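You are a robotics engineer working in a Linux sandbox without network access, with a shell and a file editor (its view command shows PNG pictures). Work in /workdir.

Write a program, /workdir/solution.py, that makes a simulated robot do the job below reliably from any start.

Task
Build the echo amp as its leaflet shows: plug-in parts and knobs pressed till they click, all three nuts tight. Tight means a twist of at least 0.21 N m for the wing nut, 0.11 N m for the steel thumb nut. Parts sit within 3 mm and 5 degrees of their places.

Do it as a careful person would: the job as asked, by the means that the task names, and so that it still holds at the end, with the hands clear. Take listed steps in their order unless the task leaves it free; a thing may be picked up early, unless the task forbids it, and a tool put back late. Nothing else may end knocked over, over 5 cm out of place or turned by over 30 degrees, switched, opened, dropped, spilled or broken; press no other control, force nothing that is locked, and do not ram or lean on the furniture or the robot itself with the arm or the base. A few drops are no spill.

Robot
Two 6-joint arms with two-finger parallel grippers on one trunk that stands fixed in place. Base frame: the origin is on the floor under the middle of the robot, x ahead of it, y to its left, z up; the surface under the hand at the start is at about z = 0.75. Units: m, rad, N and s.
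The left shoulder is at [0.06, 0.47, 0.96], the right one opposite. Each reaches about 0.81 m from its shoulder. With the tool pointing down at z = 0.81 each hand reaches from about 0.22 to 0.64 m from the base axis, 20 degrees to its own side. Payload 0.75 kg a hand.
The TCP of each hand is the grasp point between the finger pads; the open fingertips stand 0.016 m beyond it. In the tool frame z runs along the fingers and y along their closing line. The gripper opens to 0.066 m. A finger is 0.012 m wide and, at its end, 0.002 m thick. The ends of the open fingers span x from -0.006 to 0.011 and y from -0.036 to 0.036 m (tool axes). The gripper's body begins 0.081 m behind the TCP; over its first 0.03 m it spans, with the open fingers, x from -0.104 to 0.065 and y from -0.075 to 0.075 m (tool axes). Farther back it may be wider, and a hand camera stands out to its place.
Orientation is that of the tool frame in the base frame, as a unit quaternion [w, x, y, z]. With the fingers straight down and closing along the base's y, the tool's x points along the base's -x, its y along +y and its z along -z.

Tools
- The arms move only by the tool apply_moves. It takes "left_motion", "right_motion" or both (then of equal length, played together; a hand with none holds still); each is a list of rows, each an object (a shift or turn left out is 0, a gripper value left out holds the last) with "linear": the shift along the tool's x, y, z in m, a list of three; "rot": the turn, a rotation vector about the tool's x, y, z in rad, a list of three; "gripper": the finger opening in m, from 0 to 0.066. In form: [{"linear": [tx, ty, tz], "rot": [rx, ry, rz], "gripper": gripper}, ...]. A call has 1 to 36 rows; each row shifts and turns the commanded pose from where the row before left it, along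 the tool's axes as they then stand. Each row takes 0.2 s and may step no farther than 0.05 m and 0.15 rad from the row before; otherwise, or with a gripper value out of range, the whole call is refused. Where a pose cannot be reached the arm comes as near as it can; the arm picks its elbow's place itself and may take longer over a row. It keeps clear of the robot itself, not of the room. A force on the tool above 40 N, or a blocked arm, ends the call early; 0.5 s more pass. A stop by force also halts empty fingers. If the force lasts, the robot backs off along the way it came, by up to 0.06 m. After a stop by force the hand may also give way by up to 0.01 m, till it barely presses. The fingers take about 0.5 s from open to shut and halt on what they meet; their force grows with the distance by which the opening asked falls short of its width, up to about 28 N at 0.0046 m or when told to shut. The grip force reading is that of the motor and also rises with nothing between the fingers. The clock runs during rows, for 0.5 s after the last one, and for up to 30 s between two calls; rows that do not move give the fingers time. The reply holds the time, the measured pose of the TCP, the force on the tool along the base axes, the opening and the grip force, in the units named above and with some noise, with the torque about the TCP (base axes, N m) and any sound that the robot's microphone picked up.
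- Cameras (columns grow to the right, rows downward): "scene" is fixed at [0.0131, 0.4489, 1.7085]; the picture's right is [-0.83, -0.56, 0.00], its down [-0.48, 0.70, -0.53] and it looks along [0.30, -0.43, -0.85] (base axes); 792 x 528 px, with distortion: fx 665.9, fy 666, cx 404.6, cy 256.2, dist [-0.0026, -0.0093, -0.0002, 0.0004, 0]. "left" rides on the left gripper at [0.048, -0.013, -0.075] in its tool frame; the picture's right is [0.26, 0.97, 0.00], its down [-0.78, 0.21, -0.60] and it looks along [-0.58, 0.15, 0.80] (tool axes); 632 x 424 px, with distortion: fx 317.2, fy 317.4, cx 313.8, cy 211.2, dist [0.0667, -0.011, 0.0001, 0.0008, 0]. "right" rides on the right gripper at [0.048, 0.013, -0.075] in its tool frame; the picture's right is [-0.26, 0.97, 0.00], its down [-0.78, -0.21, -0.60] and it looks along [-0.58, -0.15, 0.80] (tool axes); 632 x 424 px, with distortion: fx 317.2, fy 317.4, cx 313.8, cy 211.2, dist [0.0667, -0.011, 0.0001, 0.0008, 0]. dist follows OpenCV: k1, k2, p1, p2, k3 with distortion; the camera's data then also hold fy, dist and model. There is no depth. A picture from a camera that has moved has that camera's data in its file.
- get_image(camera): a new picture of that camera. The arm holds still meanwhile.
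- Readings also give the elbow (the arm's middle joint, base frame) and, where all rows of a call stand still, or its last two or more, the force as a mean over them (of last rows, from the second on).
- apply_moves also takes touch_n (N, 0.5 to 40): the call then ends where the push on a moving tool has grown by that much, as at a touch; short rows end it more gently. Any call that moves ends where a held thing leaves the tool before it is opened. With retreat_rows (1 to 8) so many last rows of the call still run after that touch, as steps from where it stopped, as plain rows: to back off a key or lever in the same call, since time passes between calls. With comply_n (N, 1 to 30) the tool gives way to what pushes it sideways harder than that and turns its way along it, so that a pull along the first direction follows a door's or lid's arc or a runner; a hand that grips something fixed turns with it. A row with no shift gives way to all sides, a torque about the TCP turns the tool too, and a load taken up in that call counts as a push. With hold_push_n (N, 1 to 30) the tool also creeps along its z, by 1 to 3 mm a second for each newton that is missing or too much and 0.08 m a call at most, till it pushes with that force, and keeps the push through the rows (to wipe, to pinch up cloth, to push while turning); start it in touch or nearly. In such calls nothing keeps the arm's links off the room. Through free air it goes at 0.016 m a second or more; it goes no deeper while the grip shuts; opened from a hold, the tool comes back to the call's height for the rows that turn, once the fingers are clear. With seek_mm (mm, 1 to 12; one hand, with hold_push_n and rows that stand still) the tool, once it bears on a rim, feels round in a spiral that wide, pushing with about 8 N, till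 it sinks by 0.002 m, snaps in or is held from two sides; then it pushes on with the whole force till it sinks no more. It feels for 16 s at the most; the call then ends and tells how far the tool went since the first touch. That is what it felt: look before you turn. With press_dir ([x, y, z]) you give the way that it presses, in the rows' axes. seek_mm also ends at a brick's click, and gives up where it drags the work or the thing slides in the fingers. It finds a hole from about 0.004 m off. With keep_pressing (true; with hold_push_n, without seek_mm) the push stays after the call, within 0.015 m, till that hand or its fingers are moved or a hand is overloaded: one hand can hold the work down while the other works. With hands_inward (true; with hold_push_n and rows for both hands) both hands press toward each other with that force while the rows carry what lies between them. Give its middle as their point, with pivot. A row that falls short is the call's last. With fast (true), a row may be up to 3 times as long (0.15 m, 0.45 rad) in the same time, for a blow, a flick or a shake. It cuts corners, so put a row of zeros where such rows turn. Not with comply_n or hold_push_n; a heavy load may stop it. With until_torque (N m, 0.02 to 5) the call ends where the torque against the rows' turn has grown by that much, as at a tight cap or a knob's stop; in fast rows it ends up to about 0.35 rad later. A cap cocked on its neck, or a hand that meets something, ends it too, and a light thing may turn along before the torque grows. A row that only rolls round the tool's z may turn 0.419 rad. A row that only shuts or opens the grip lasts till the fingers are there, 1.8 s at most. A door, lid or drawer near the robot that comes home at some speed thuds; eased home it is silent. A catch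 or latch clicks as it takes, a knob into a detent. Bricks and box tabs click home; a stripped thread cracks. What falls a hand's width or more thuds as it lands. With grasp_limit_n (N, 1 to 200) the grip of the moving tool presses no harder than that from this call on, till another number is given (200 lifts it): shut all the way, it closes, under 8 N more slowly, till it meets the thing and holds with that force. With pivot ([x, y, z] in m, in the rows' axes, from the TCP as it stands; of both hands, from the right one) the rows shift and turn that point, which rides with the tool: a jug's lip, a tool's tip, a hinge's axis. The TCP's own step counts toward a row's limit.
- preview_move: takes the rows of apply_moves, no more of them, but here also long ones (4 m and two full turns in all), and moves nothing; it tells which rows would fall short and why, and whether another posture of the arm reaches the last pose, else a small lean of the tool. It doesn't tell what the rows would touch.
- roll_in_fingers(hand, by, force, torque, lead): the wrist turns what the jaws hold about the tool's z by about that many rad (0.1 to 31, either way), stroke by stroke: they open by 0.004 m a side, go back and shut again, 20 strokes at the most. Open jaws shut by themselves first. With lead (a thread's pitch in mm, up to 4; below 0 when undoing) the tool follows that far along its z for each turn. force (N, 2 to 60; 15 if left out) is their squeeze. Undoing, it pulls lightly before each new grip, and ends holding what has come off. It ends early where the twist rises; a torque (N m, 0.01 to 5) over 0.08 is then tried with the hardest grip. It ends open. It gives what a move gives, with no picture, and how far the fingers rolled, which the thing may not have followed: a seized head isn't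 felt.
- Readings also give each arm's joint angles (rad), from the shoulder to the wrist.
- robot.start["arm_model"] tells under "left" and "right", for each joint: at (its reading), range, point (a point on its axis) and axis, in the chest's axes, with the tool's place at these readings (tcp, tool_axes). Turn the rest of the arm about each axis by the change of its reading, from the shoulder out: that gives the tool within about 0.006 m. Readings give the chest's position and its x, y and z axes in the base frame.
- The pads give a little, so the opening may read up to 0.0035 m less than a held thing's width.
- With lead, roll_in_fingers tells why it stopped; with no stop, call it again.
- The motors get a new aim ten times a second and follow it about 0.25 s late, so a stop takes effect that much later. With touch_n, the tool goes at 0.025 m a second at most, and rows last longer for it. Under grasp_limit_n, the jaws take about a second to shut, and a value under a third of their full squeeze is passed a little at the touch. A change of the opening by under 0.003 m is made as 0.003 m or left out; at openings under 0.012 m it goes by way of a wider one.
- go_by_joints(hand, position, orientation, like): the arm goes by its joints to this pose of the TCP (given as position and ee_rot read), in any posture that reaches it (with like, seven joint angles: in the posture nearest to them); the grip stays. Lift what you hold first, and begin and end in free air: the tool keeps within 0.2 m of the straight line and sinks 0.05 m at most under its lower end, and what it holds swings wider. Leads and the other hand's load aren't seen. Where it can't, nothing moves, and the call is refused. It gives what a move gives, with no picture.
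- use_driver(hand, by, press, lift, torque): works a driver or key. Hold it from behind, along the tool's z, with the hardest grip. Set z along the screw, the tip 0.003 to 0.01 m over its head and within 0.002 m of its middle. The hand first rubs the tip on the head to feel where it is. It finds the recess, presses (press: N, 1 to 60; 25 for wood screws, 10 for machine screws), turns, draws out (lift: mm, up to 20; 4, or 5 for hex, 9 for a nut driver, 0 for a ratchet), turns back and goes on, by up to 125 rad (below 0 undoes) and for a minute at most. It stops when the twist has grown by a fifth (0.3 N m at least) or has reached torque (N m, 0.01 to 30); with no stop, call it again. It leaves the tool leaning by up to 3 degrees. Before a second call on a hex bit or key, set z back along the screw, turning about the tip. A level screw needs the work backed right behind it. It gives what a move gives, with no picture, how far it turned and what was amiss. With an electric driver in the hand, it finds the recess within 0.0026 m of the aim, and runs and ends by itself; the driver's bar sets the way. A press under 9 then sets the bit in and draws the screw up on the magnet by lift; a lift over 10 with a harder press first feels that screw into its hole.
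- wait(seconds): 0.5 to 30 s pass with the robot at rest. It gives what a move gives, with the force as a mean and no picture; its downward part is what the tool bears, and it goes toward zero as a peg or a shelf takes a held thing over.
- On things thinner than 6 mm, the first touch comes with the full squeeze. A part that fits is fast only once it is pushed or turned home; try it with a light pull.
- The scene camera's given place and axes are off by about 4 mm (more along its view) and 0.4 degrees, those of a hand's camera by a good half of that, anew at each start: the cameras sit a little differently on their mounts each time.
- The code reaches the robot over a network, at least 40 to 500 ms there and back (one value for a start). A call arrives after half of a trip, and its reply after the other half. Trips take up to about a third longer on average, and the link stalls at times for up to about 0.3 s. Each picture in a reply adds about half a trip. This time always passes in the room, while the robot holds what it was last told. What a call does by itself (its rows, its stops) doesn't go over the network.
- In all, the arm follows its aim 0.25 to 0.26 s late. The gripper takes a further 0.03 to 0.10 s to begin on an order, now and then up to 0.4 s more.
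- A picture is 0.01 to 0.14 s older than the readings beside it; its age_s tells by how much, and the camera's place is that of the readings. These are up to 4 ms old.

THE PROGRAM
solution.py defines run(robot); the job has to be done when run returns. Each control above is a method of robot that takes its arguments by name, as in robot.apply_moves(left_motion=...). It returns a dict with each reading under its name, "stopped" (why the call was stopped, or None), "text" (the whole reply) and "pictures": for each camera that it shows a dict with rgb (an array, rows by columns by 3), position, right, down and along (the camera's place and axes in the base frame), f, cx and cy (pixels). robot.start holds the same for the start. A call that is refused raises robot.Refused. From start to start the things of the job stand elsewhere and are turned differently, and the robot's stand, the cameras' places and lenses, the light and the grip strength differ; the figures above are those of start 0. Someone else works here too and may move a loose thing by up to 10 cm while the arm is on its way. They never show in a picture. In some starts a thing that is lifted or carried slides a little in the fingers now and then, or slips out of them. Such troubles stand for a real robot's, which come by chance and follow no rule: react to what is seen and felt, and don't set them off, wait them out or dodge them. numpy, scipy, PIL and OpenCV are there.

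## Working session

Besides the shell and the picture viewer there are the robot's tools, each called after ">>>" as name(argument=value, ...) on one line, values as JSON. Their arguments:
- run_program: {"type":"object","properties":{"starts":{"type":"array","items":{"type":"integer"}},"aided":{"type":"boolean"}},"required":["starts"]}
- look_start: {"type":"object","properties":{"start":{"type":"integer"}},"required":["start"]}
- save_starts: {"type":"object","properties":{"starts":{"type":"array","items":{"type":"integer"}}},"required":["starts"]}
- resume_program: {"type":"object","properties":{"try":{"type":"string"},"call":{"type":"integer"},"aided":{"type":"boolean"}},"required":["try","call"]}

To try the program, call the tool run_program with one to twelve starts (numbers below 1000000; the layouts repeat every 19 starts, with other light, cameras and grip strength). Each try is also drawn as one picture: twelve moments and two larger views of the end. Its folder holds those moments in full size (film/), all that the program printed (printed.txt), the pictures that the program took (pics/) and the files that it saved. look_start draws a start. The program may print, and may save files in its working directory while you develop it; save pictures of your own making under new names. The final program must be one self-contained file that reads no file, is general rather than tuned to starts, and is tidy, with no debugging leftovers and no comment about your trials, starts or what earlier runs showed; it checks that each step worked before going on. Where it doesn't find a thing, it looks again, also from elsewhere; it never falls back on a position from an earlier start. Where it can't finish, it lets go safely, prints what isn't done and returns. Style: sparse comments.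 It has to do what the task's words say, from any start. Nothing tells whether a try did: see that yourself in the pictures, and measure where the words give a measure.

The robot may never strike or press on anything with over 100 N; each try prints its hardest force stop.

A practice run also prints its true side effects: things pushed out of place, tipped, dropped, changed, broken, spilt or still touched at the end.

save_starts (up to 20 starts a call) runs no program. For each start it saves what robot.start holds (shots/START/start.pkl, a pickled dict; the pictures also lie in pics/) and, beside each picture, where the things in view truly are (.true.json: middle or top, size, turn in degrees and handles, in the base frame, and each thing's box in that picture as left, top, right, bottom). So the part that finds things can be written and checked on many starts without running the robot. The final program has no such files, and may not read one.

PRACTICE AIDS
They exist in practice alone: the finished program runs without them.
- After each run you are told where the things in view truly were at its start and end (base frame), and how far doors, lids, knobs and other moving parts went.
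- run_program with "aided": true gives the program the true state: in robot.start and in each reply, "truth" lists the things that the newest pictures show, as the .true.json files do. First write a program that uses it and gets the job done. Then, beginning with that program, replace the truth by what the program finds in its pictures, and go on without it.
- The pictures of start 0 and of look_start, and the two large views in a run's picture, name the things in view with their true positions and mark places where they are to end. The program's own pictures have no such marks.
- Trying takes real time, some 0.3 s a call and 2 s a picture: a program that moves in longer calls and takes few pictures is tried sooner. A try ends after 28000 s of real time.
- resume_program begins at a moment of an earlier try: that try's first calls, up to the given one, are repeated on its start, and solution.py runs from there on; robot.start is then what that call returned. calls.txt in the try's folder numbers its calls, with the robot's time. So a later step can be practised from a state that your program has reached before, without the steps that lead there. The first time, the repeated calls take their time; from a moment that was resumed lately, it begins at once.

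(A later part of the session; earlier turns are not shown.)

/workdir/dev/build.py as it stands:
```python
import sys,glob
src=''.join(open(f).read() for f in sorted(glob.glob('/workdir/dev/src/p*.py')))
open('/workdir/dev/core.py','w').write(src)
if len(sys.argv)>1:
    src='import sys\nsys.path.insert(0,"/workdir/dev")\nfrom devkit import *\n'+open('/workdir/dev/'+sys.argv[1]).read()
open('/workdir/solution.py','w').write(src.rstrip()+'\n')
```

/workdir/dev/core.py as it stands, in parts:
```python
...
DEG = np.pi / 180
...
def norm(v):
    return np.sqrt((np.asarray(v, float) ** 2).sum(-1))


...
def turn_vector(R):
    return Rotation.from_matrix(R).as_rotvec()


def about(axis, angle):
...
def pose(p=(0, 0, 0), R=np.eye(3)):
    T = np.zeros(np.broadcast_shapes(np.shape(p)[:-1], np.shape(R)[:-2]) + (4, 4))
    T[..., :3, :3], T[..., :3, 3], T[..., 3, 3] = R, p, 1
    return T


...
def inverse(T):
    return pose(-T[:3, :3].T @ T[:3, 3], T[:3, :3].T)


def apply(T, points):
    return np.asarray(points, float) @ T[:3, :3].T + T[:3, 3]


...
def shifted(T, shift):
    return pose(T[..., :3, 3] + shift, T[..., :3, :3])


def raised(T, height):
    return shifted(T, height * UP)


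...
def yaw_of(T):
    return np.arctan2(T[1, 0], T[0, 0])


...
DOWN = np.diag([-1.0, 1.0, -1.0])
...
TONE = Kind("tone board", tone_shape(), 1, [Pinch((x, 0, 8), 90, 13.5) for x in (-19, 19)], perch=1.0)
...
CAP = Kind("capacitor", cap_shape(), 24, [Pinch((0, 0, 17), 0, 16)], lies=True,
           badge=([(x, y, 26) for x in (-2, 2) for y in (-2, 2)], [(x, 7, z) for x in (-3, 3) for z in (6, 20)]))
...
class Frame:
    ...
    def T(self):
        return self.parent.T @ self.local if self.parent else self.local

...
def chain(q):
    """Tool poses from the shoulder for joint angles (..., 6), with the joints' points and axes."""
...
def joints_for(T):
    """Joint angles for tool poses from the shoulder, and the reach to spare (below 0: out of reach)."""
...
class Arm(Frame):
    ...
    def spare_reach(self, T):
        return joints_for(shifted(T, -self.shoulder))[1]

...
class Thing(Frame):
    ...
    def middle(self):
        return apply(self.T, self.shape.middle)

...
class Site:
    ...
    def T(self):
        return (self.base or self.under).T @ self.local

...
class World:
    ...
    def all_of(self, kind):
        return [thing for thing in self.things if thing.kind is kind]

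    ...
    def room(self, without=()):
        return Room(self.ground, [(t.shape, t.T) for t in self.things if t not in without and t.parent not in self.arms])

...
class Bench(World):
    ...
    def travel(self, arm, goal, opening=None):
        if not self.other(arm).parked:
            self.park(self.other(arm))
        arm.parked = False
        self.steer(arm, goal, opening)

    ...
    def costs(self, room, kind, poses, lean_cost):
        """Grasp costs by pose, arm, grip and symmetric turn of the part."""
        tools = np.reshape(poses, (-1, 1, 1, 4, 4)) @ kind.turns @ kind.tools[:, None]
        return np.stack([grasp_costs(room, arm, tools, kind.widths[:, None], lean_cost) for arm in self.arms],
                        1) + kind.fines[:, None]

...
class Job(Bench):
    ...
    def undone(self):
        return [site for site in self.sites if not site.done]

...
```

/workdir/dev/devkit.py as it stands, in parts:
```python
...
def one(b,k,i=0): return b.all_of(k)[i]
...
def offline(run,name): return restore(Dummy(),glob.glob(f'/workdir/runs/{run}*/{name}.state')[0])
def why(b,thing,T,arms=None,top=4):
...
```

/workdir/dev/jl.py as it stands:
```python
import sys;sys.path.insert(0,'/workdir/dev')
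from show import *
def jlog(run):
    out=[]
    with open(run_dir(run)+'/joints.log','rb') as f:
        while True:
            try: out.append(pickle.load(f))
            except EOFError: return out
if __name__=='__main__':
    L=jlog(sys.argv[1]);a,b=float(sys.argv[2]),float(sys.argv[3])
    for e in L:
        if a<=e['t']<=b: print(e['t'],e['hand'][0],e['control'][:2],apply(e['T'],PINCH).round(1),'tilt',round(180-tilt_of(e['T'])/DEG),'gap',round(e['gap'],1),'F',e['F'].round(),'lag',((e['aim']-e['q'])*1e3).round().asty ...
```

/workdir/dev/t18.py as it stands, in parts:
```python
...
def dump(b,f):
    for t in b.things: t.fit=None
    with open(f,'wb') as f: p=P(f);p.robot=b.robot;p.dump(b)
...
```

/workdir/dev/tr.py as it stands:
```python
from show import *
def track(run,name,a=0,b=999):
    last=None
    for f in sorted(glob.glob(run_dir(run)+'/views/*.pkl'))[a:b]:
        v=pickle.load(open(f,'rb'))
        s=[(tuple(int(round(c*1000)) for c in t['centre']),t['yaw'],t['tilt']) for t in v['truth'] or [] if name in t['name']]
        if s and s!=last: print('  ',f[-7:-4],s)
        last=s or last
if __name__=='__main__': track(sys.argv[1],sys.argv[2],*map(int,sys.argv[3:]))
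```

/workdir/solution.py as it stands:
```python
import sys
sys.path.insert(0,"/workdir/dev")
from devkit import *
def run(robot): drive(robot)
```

View /tmp/a.png

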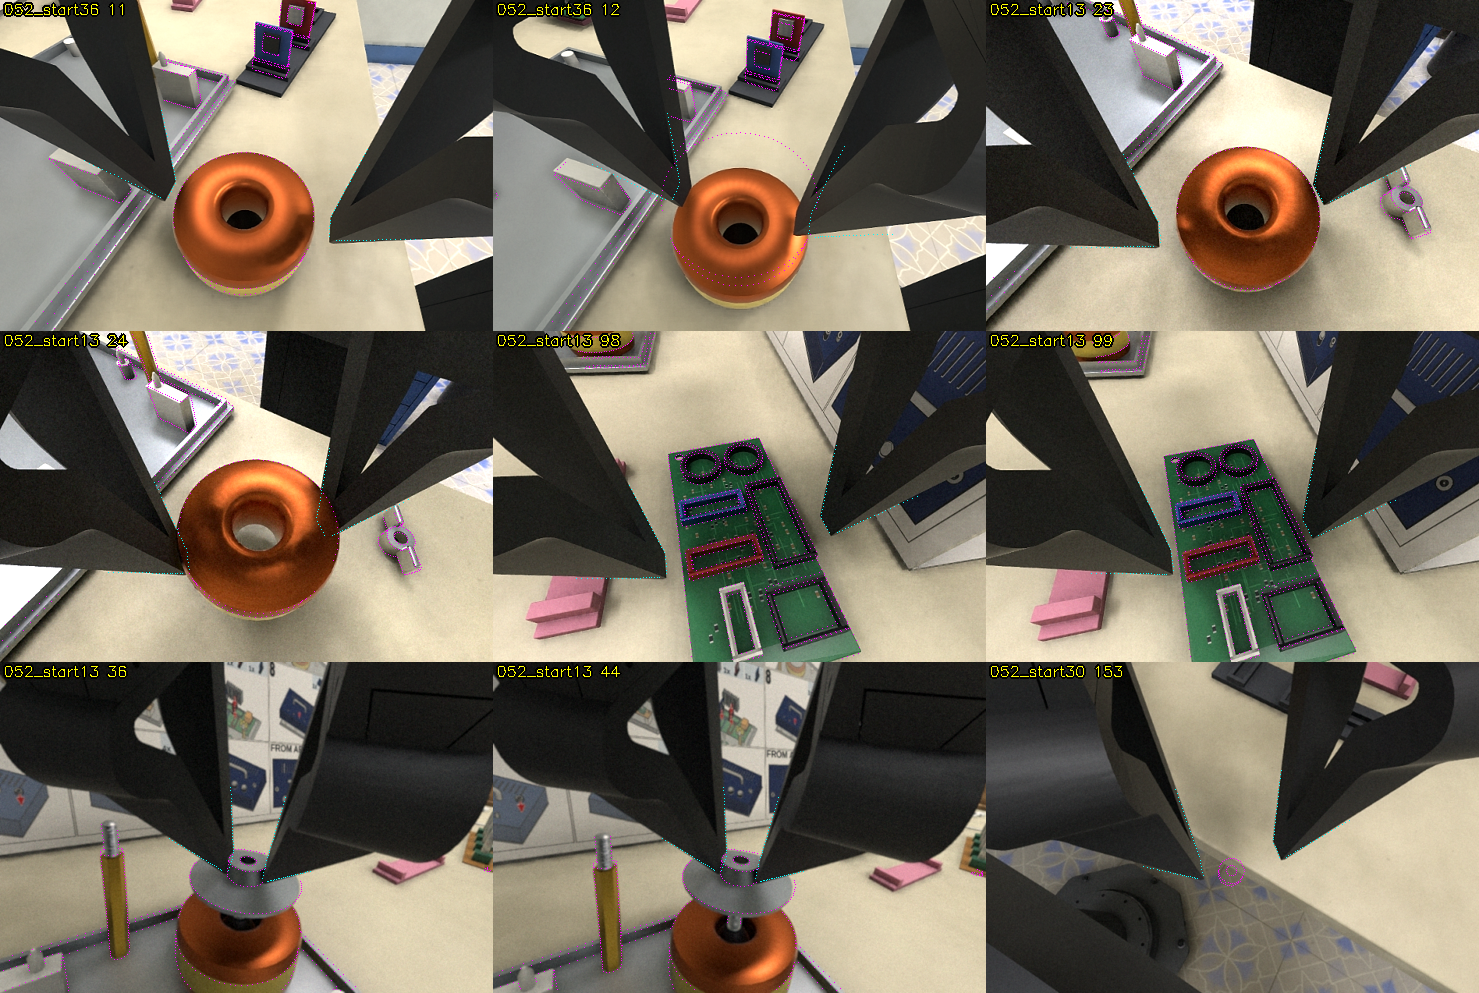

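```bash
cd /workdir/dev; python3 tr.py 052_start13 clamp 30 52; python3 tr.py 052_start13 ring 30 52;python3 tr.py 052_start13 chassis 0 52; grep -A40 '===== 3' ../runs/052_start13/log.txt | head -24 | cut -c1-140; head -1 ../runs/052_start30/log.txt | cut -c200-; grep 'PLAN fuse' ../runs/052_start25/log.txt | head -3; python3 jl.py 052_start25 689 692 | cut -c1-130; python3 - <<'E'
from devkit import *
b=offline('052_start27','f2');th=one(b,TONE);print(th.middle,yaw_of(th.T)/DEG);why(b,th,th.T,top=6);why(b,th,b.undone()[0].T,top=3)
b=offline('052_start29','f1');th=[t for t in b.all_of(CAP) if norm(t.middle[:2]-(541,-377))<30][0];print(th.middle,th.T[:3,:3]);why(b,th,th.T,top=2)
c=b.costs(b.room([th]),CAP,th.T,.3)[0];print(c.min(-1)[1])
E
```

```text
   030 [((628, 172, 754), 178.0, 0)]
   034 [((627, 171, 773), 178.0, 0)]
   035 [((419, -91, 826), -169.0, 1)]
   036 [((419, -91, 805), -169.0, 1)]
   037 [((421, -92, 809), -169.0, 1)]
   038 [((422, -92, 809), -169.0, 1)]
   039 [((421, -91, 809), -170.0, 2)]
   040 [((421, -92, 809), -170.0, 1)]
   041 [((421, -91, 809), -170.0, 2)]
   042 [((421, -89, 809), -170.0, 2)]
   043 [((420, -91, 810), -170.0, 2)]
   044 [((421, -89, 809), -170.0, 1)]
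   045 [((629, 170, 754), 175.0, 0)]
   048 [((626, 171, 774), 175.0, 1)]
   049 [((317, 71, 780), -80.0, 0)]
   050 [((314, 70, 754), -80.0, 0)]
   030 [((421, -93, 816), -39.0, 0)]
   031 [((419, -92, 770), -39.0, 0)]
   040 [((419, -90, 770), -38.0, 0)]
   041 [((418, -90, 770), -38.0, 0)]
   000 [((432, -29, 786), -178.0, 0)]
   008 [((395, -49, 786), -175.0, 0)]
   009 [((352, -74, 786), -179.0, 0)]
   010 [((364, -69, 786), -180.0, 0)]
   015 [((358, -61, 786), 180.0, 0)]
   040 [((357, -60, 786), 180.0, 0)]
   041 [((357, -59, 786), -180.0, 0)]
===== 3 clamp disc
PLAN clamp disc left grip 8 16 tilt 32 at [631. 170. 750.] stop None cost 8.3 0.1s
  v32 l|clamp 0.77/103 0.5 0.4
  v33 l|clamp 0.67/92 0.3 0.2
  v34 l|clamp 0.69/77 0.7 0.7
  v35 l|chass 0.82/172 0.4 0.0|clamp 0.66/75 0.3 0.6
  v36 l|chass 0.81/196 0.1 0.0|clamp 0.70/79 0.1 0.2
   stuck [ 1.75 20.8 ] [-0.3  2.2  8.1]
   enter 0 3 [ 0.25 22.81] [ 1.76 20.69] [ 1.3 -2.3 10.3]
  v37 l|chass 0.81/179 0.2 0.0|clamp 0.74/84 0.1 0.1
   stuck [ 1.45 20.79] [-7.8 13.5  8.4]
   enter 1 1 [ 0.36 23.04] [ 1.51 20.73] [-4.8  7.8 10.8]
  v38 l|chass 0.84/181 0.3 0.0|clamp 0.69/79 0.1 0.1
   stuck [ 1.56 20.83] [ 0.5 -1.2  6.8]
   enter 2 1 [ 0.96 22.5 ] [ 2.21 20.64] [ 4.8 -6.1 12.7]
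  v39 l|chass 0.84/187 0.1 0.0|clamp 0.63/71 0.0 0.0
   stuck [ 0.63 20.05] [-3.6  4.4  9.6]
   enter 3 0 [ 0.53 23.17] [ 0.79 19.64] [ 0.1 -0.8 11.8]
  v40 l|chass 0.84/185 1.8 0.2|clamp 0.73/83 0.1 0.0
   stuck [ 0.64 20.36] [-9.  12.3  9.6]
   enter 4 1 [ 0.85 22.8 ] [ 0.68 18.67] [ 0.7 -0.6  5. ]
  v41 l|chass 0.80/173 0.7 0.3|clamp 0.72/82 0.0 0.0
   stuck [ 2.28 20.94] [-2.6  5.3  7.9]
   enter 5 1 [ 1.03 23.41] [ 2.71 20.86] [-2.9  5.5 10.1]
* 1.37* 0.64 0.64|fuse 1.41* 0.23 0.21|knob 1.51* 1.48* 1.48* 1.45* 0.85 0.82|wing 1.26* 0.82 0.72|thum 1.28* 0.78 0.77 0.75|thum 0.78 0.77 0.75|thum 0.76 0.72 0.51|thum 0.76 0.72 0.51|thum 0.88* 0.79 0.61
PLAN fuse right grip 43 19.0 tilt 48 at [ 339. -391.  753.] stop (array([ 340., -160.,  750.]), 0) cost 11.1 1.0s
PLAN fuse right grip 43 19.0 tilt 48 at [ 339. -392.  753.] stop (array([ 340., -160.,  750.]), 0) cost 11.1 0.8s
PLAN fuse right grip 43 19.0 tilt 47 at [ 340. -393.  753.] stop (array([ 340., -160.,  750.]), 0) cost 11.0 0.8s
689.5 r ap [ 334.4 -159.1  824.5] tilt 42 gap 17.9 F [-2. -1. 13.] lag [0 0 0 0 0 0] fuse 
691.1 r go [ 334.5 -158.3  824.8] tilt 42 gap 17.9 F [2. 1. 1.] lag [0 0 0 0 0 0] fuse stopped (right hand): the arm was blocked (
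[ 616.25 -263.86  771.77] 113.20959432759248
     r g41 w13.5 lean 8 cost inf spare 9 body/tip/shank [70.  2. 31.]
     r g43 w13.5 lean 16 cost inf spare 5 body/tip/shank [59.  1. 29.]
     r g29 w13.5 lean 16 cost inf spare 4 body/tip/shank [-6.  1. 28.]
     r g45 w13.5 lean 24 cost inf spare -3 body/tip/shank [-19.   0.  26.]
     r g21 w13.5 lean 32 cost inf spare -6 body/tip/shank [-9. -0. 23.]
     r g31 w13.5 lean 24 cost inf spare -5 body/tip/shank [-40.   0.  25.]
     r g13 w13.5 lean 0 cost 0.0 spare 49 body/tip/shank [58. 26. 34.]
     r g0 w13.5 lean 0 cost 0.0 spare 54 body/tip/shank [38. 26. 34.]
     l g0 w13.5 lean 0 cost 0.0 spare 106 body/tip/shank [38. 26. 34.]
[ 540.84 -390.36  757.85] [[ 1.    0.    0.01]
 [ 0.01 -0.   -1.  ]
 [-0.    1.   -0.  ]]
     r g22 w16.0 lean 0 cost 0.0 spare 94 body/tip/shank [74.  3. 34.]
     r g9 w16.0 lean 0 cost 0.0 spare 95 body/tip/shank [80.  3. 34.]
[  inf   inf   inf   inf   inf   inf   inf   inf   inf  0.    0.08  0.07  0.3   0.3   0.68  0.67  1.2   1.2   4.88  1.87   inf  5.78  0.    0.07  0.08  0.3   0.3   0.67
  0.68  1.2   1.2    inf  1.88   inf   inf   inf   inf   inf   inf   inf  1.    2.03  5.    5.08  5.13  5.08  5.46  5.21  8.88   inf   inf 10.62   inf   inf   inf  5.
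  5.07  5.08  5.08  5.08  5.21  5.21   inf   inf   inf  7.66   inf 10.74  5.    5.08  5.07  5.08  5.08  5.21  5.21   inf  6.2    inf  9.87   inf   inf  5.    5.07  5.08
  5.08  5.08  5.21  5.21  6.2    inf   inf   inf   inf   inf]
```

```bash
cd /workdir/dev; grep -n 'gone\|^|\|PLAN thumb' ../runs/052_start30/log.txt | cut -c1-140 | tail -7; python3 - <<'E'
from jl import *
L=jlog('052_start25')
for e in L:
    if 689<e['t']<692 or 837<e['t']<840:
        T=e['T'];P=apply(T,BODY_POINTS);print(e['t'],T[:3,3].round(),'z',T[:3,2].round(2),'x',T[:3,0].round(2),'minx',P[P[:,0].argmin()].round(),'q',e['q'].round(2),'wrist',apply(T,(0,0,-200)).round())
L=jlog('052_start13');prev=None
for e in L:
    if 385<e['t']<425 and e['held']: p=apply(e['T'],PINCH);print(e['t'],(p-(420,-91,800)).round(1),e['F'].round(),((e['aim']-e['q'])*1e3).round().astype(int))
E
grep -h 'robot.s body\|meet' ../runs/0*/printed.txt ../runs/05*/log.txt | cut -c1-160 | sort | uniq | head
```

```text
294:PLAN thumb nut right grip 3 14 tilt 16 at [ 230. -239.  750.] stop (array([490.,   0., 750.]), 0) cost 8.5 0.1s
300:   gone thumb nut [False, False]
301:|thum 1.32* 0.77 0.74SAVED s15_2 call 1084 t 1364.3
303:PLAN thumb nut right grip 3 14 tilt 16 at [ 567. -313.  750.] stop (array([470.,   0., 750.]), 0) cost 7.8 0.1s
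309:PLAN thumb nut left grip 4 14 tilt 16 at [471.   0. 750.] stop (array([460., 220., 750.]), 0) cost 3.9 0.1s
315:PLAN thumb nut left grip 0 14 tilt 0 at [458. 224. 750.] stop None cost 0.1 0.0s
365:PLAN thumb nut right grip 0 14 tilt 0 at [ 359. -450.  750.] stop None cost 0.1 0.0s
689.5 [ 325. -159.  831.] z [ 0.67  0.01 -0.74] x [ 0.74 -0.    0.67] minx [ 140. -121.  974.] q [ 1.14  0.35  2.16 -1.19  0.76 -0.93] wrist [ 190. -161.  978.]
691.1 [ 325. -158.  831.] z [ 0.68  0.01 -0.74] x [0.74 0.   0.68] minx [ 140. -121.  974.] q [ 1.14  0.35  2.16 -1.2   0.76 -0.92] wrist [ 190. -161.  978.]
838.0 [ 326. -157.  831.] z [ 0.68  0.01 -0.74] x [0.74 0.   0.68] minx [ 141. -119.  973.] q [ 1.14  0.35  2.16 -1.2   0.76 -0.92] wrist [ 191. -159.  978.]
839.6 [ 326. -156.  830.] z [ 0.68  0.01 -0.74] x [0.74 0.   0.68] minx [ 141. -119.  973.] q [ 1.14  0.35  2.16 -1.21  0.75 -0.92] wrist [ 191. -159.  978.]
385.9 [210.5 259.5 -27.3] [16. -7. -8.] [  0 -41  -1  -3  -1  -1]
386.7 [210.1 259.6 -22.7] [15. -5. -7.] [  0 -42  -2  -9   1   2]
390.5 [-0.8 -1.1 31.5] [ 0. -3.  3.] [  3  -9  -2   4 -10  -5]
391.7 [ 3.5 -2.2 31.4] [  6. -10.  -1.] [  1 -29  -5  -4  -8   2]
392.6 [-0.4 -1.3 10.2] [ 1. -2.  3.] [ 1 -6 -7 -3 -2  7]
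393.7 [ 2.6 -0.  20.9] [ 2. -4. -6.] [  1 -46  -7  -3  -9   0]
394.6 [ 0.9 -1.8 12.2] [ 1. -2.  3.] [ 0 -7 -4  2 -3  2]
395.5 [ 3.6 -0.2 21.7] [ 2. -2. -7.] [  1 -46  -8  -4  -6   3]
396.4 [ 1.7 -1.  13.4] [-0. -2.  3.] [-2 -6 -6  8 -5 -8]
397.2 [ 3.2 -0.8 22.2] [ 1. -3. -6.] [  1 -42 -16  -3   4   3]
398.1 [ 1.5 -2.1 14. ] [ 2. -2.  3.] [-1 -5 -6  6 -2 -8]
399.0 [ 2.5 -3.6 12. ] [-0.  2.  8.] [-1  2 -7  4  3 -5]
399.8 [ 2.6 -3.5 11.9] [ 1. -2. 10.] [-1  8  7 -3  8 -3]
400.7 [ 3.1 -0.6 22.8] [ 1. -3. -6.] [  0 -39 -21   0   7   0]
401.6 [ 1.4 -2.2 13.9] [ 1. -2.  3.] [ -1  -3 -12   7   5  -8]
402.7 [ 3.9 -0.8 22.6] [ 2. -4. -7.] [  0 -45  -9   1  -3  -4]
403.6 [ 1.5 -2.1 14.2] [ 0. -2.  4.] [-1 -4 -9  6  0 -1]
404.4 [ 2.5 -3.3 12. ] [-8. 14.  8.] [ 0  1 -4  2 -4 -2]
405.2 [ 2.6 -3.4 11.9] [-5.  8. 11.] [-2  7 11  2  0 -7]
406.1 [ 3.2 -1.  22.5] [ 2. -2. -7.] [  1 -44 -11   0  -5  -2]
407.0 [ 2.3 -2.3 13.8] [ 1. -0.  2.] [ -2  -6  -6   9  -2 -10]
408.1 [ 3.5 -1.3 22.3] [ 1. -2. -6.] [  1 -44 -13  -4   0   4]
409.0 [ 2.  -3.1 13.6] [ 1. -1.  3.] [-1 -8 -4  7 -1 -9]
409.9 [ 2.6 -3.4 12. ] [ 0. -1.  7.] [-1 -1 -1  5 -8 -8]
410.7 [ 3.1 -3.9 11.8] [ 5. -6. 13.] [  0   8   5 -10   9   6]
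411.6 [ 3.7  0.3 23. ] [ 1. -3. -7.] [  1 -43 -13  -2  -2   0]
412.5 [ 1.9 -1.3 14.3] [ 2. -2.  3.] [ -2  -6  -7   9  -2 -11]
413.5 [ 1.3 -2.4 11.2] [-4.  4. 10.] [  0   1  -5   9  -7 -13]
414.3 [ 1.2 -2.5 10.8] [ 0. -1. 12.] [ 1  8  5 -3  2 -1]
415.2 [ 2.2 -1.2 23.7] [ 0. -2. -6.] [  1 -44  -9   0  -5  -3]
416.1 [ 1.  -2.  14.1] [0. 0. 3.] [ -2  -6  -6  10  -2 -10]
417.2 [ 1.6 -0.4 24. ] [ 4. -6. -4.] [  3 -42 -14  -9   4  10]
418.1 [ 0.1 -0.5 13.9] [ 2. -2.  3.] [-3 -6 -7 12  0 -8]
418.9 [ 0.3 -0.6 11.5] [-9. 12. 10.] [-1  1 -4  7 -9 -8]
419.8 [ 0.2 -0.6  9.8] [ 1. -1.  5.] [ 0  6  5 -5  1  1]
420.6 [ 3.   0.2 23.3] [ 1. -2. -6.] [  2 -45  -8  -2  -7   5]
421.5 [ 1.4 -0.4 13.7] [ 0. -2.  4.] [ -2  -7  -5  12  -4 -10]
422.7 [ 3.3  1.3 22.6] [ 0. -3. -7.] [  1 -42 -17  -2   4   3]
423.6 [ 1.9 -0.  14.5] [ 1. -2.  3.] [-2 -5 -8  9  0 -5]
424.4 [ 2.6 -1.  12. ] [-3.  5.  8.] [-1  1 -4  4 -6 -5]
    #460 ap t=689.5  ["right hand out of reach, approached as far as the arm can: row 27 (row 27: the arm would meet the robot's body; short by 0.015 m and 0.0 
    #462 go t=691.1 stopped (right hand): the arm was blocked (hand on the robot's body); the commanded pose i []
    #551 ap t=838.0  ["right hand out of reach, approached as far as the arm can: row 26 (row 26: the arm would meet the robot's body; short by 0.027 m and 0.01
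    #553 go t=839.6 stopped (right hand): the arm was blocked (hand on the robot's body); the commanded pose i []
    #565 apply_moves t=728.5 stop=None ["right hand out of reach, approached as far as the arm can: row 1 (row 1: the arm would meet the robot's body; short by 
    #568 apply_moves t=729.7 stop=None ["right hand out of reach, approached as far as the arm can: row 1 (row 1: the arm would meet the robot's body; short by 
    #570 apply_moves t=730.8 stop=None ["right hand out of reach, approached as far as the arm can: row 1 (row 1: the arm would meet the robot's body; short by 
    #572 apply_moves t=731.8 stop=None ["right hand out of reach, approached as far as the arm can: row 1 (row 1: the arm would meet the robot's body; short by 
    #574 apply_moves t=732.8 stop=None ["right hand out of reach, approached as far as the arm can: row 1 (row 1: the arm would meet the robot's body; short by 
    #576 apply_moves t=733.8 stop=None ["right hand out of reach, approached as far as the arm can: row 1 (row 1: the arm would meet the robot's body; short by 
```

View /workdir/runs/052_start25/film.png

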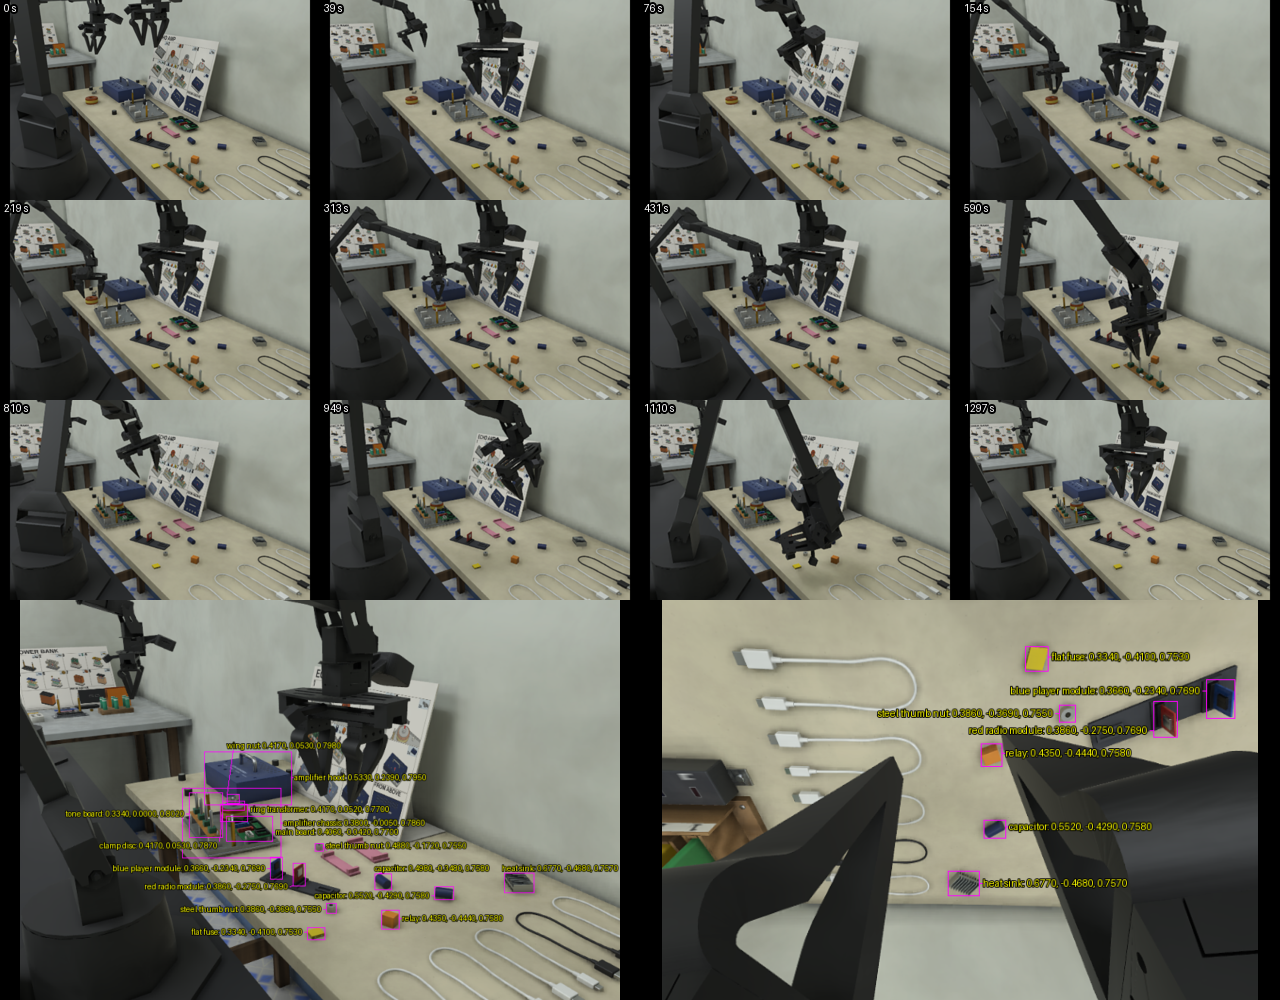

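```bash
cd /workdir/dev; cat > e17.py <<'E'
import re
def run(robot):
    b=Job(robot);arm=b.arms[1];out=[]
    b.travel(arm,pose((400,-300,900),DOWN),40)
    for y in (-60,-160,-260,-340,-400,-470,-540):
      for head in (0,45,-45):
        for flip,lean in ((0,30),(0,48),(180,30),(180,48)):
            R=about(Z,head*DEG)@about(Y,-lean*DEG)@about(Z,flip*DEG)@DOWN
            Ts=[pose((x,y,765),R) for x in range(420,230,-10)]
            if arm.spare_reach(Ts[0])<0: continue
            cur=shifted(chain(arm.aim)[0],arm.shoulder);qs=np.linspace(arm.aim,joints_for(shifted(raised(Ts[0],60),-arm.shoulder))[0],9)[1:]
            P=[cur]+list(shifted(chain(qs)[0],arm.shoulder))+Ts
            rows=[{"linear":(s[:3,3]/1000).tolist(),"rot":turn_vector(s[:3,:3]).tolist()} for s in (inverse(a)@c for a,c in zip(P,P[1:]))]
            try: t=robot.preview_move(right_motion=rows)['text']
            except robot.Refused as e: t='REF '+str(e)
            out.append((y,head,flip,lean,Ts,t))
    pickle.dump(out,open('prev.pkl','wb'))
    for o in out[3:6]: print(o[:4],o[5][:300])
E
python3 build.py e17.py
```

```text
(no output)
```

>>> run_program(starts=[0])

```text
start 0: the program ran to its end; ended at 16 s after 69 calls; force stops 0; side effects: none; picture: runs/053_start0/film.png
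truly, at the start (base frame, m): amplifier chassis middle [0.466, -0.03, 0.786], turned -88.0 degrees; ring transformer middle [0.346, 0.15, 0.763], turned -51.0 degrees; clamp disc middle [0.307, -0.032, 0.754], turned -39.0 degrees; main board middle [0.513, -0.228, 0.764], turned -90.0 degrees; tone board middle [0.512, -0.314, 0.772], turned 0.0 degrees; amplifier hood middle [0.488, 0.214, 0.795], turned 89.0 degrees; wing nut middle [0.394, 0.392, 0.757], turned -120.0 degrees; capacitor middle [0.454, -0.504, 0.758], turned 93.0 degrees; capacitor middle [0.373, -0.202, 0.758], turned 28.0 degrees; heat sink middle [0.578, -0.266, 0.757], turned -21.0 degrees; relay middle [0.313, -0.348, 0.758], turned 6.0 degrees; blue player module middle [0.311, -0.207, 0.769], turned -108.0 degrees; red radio module middle [0.297, -0.25, 0.769], turned -108.0 degrees; flat fuse middle [0.597, -0.384, 0.753], turned 28.0 degrees; steel thumb nut middle [0.325, -0.513, 0.755], turned -107.0 degrees; steel thumb nut middle [0.387, -0.346, 0.755], turned -18.0 degrees
truly, at the end (base frame, m): amplifier chassis middle [0.466, -0.03, 0.786], turned -88.0 degrees; ring transformer middle [0.346, 0.15, 0.763], turned -51.0 degrees; clamp disc middle [0.307, -0.032, 0.754], turned -39.0 degrees; main board middle [0.513, -0.228, 0.764], turned -90.0 degrees; tone board middle [0.512, -0.314, 0.772], turned 0.0 degrees; amplifier hood middle [0.488, 0.214, 0.795], turned 89.0 degrees; wing nut middle [0.394, 0.392, 0.757], turned -120.0 degrees; capacitor middle [0.454, -0.504, 0.758], turned 93.0 degrees; capacitor middle [0.373, -0.202, 0.758], turned 28.0 degrees; heat sink middle [0.578, -0.266, 0.757], turned -21.0 degrees; relay middle [0.313, -0.348, 0.758], turned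 6.0 degrees; blue player module middle [0.311, -0.207, 0.769], turned -108.0 degrees; red radio module middle [0.297, -0.25, 0.769], turned -108.0 degrees; flat fuse middle [0.597, -0.384, 0.753], turned 28.0 degrees; steel thumb nut middle [0.325, -0.513, 0.755], turned -107.0 degrees; steel thumb nut middle [0.387, -0.346, 0.755], turned -18.0 degrees
(-60, 0, 180, 48) right hand would fall short: row 18, 19, 20, 21, 22, 23, 24, 25, 26, 27 (row 18: the arm would meet the robot's body; short by 0.005 m and 0.0 rad; no clear posture reaches the last pose from here)
(-60, 45, 0, 30) right hand would fall short: row 25, 26, 27 (row 25: the arm would meet the robot's body; short by 0.005 m and 0.0 rad; no clear posture reaches the last pose from here; it does with the tool turned by [-0.017, 0.244, 0.087] rad about the base axes)
(-60, 45, 0, 48) right hand would fall short: row 23, 24, 25, 26, 27 (row 23: the arm would meet the robot's body; short by 0.006 m and 0.0 rad; no clear posture reaches the last pose from here; it does with the tool turned by [-0.087, 0.436, 0.279] rad about the base axes)
```

```bash
cd /workdir/dev; wc -l src/*; ls
```

```text
   252 src/p1_geom.py
   267 src/p2_parts.py
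   244 src/p3_vision.py
    83 src/p4_filter.py
   237 src/p5_arm.py
   138 src/p6_room.py
   189 src/p7_find.py
   286 src/p8_world.py
   415 src/p9_bench.py
   142 src/pA_job.py
  2253 total
__pycache__
around.py
bench.py
build.py
ch_poses.pkl
core.py
crop.py
devkit.py
devmodels.py
e1.py
e10.py
e11.py
e12.py
e13.py
e14.py
e15.py
e16.py
e17.py
e2.py
e3.py
e4.py
e5.py
e6.py
e7.py
e8.py
e9.py
ed.py
fl.sh
jl.py
kin.py
meas.py
mem.py
mon.sh
old
par.json
plot.py
refine.py
s1_0.state
sheet.py
show.py
src
sv.py
t1.py
t10.py
t11.py
t12.py
t13.py
t14.py
t15.py
t16.py
t17.py
t18.py
t19.py
t2.py
t20.py
t21.py
t22.py
t23.py
t24.py
t25.py
t3.py
t4.py
t5.py
t6.py
t7.py
t8.py
t9.py
top.py
tr.py
```

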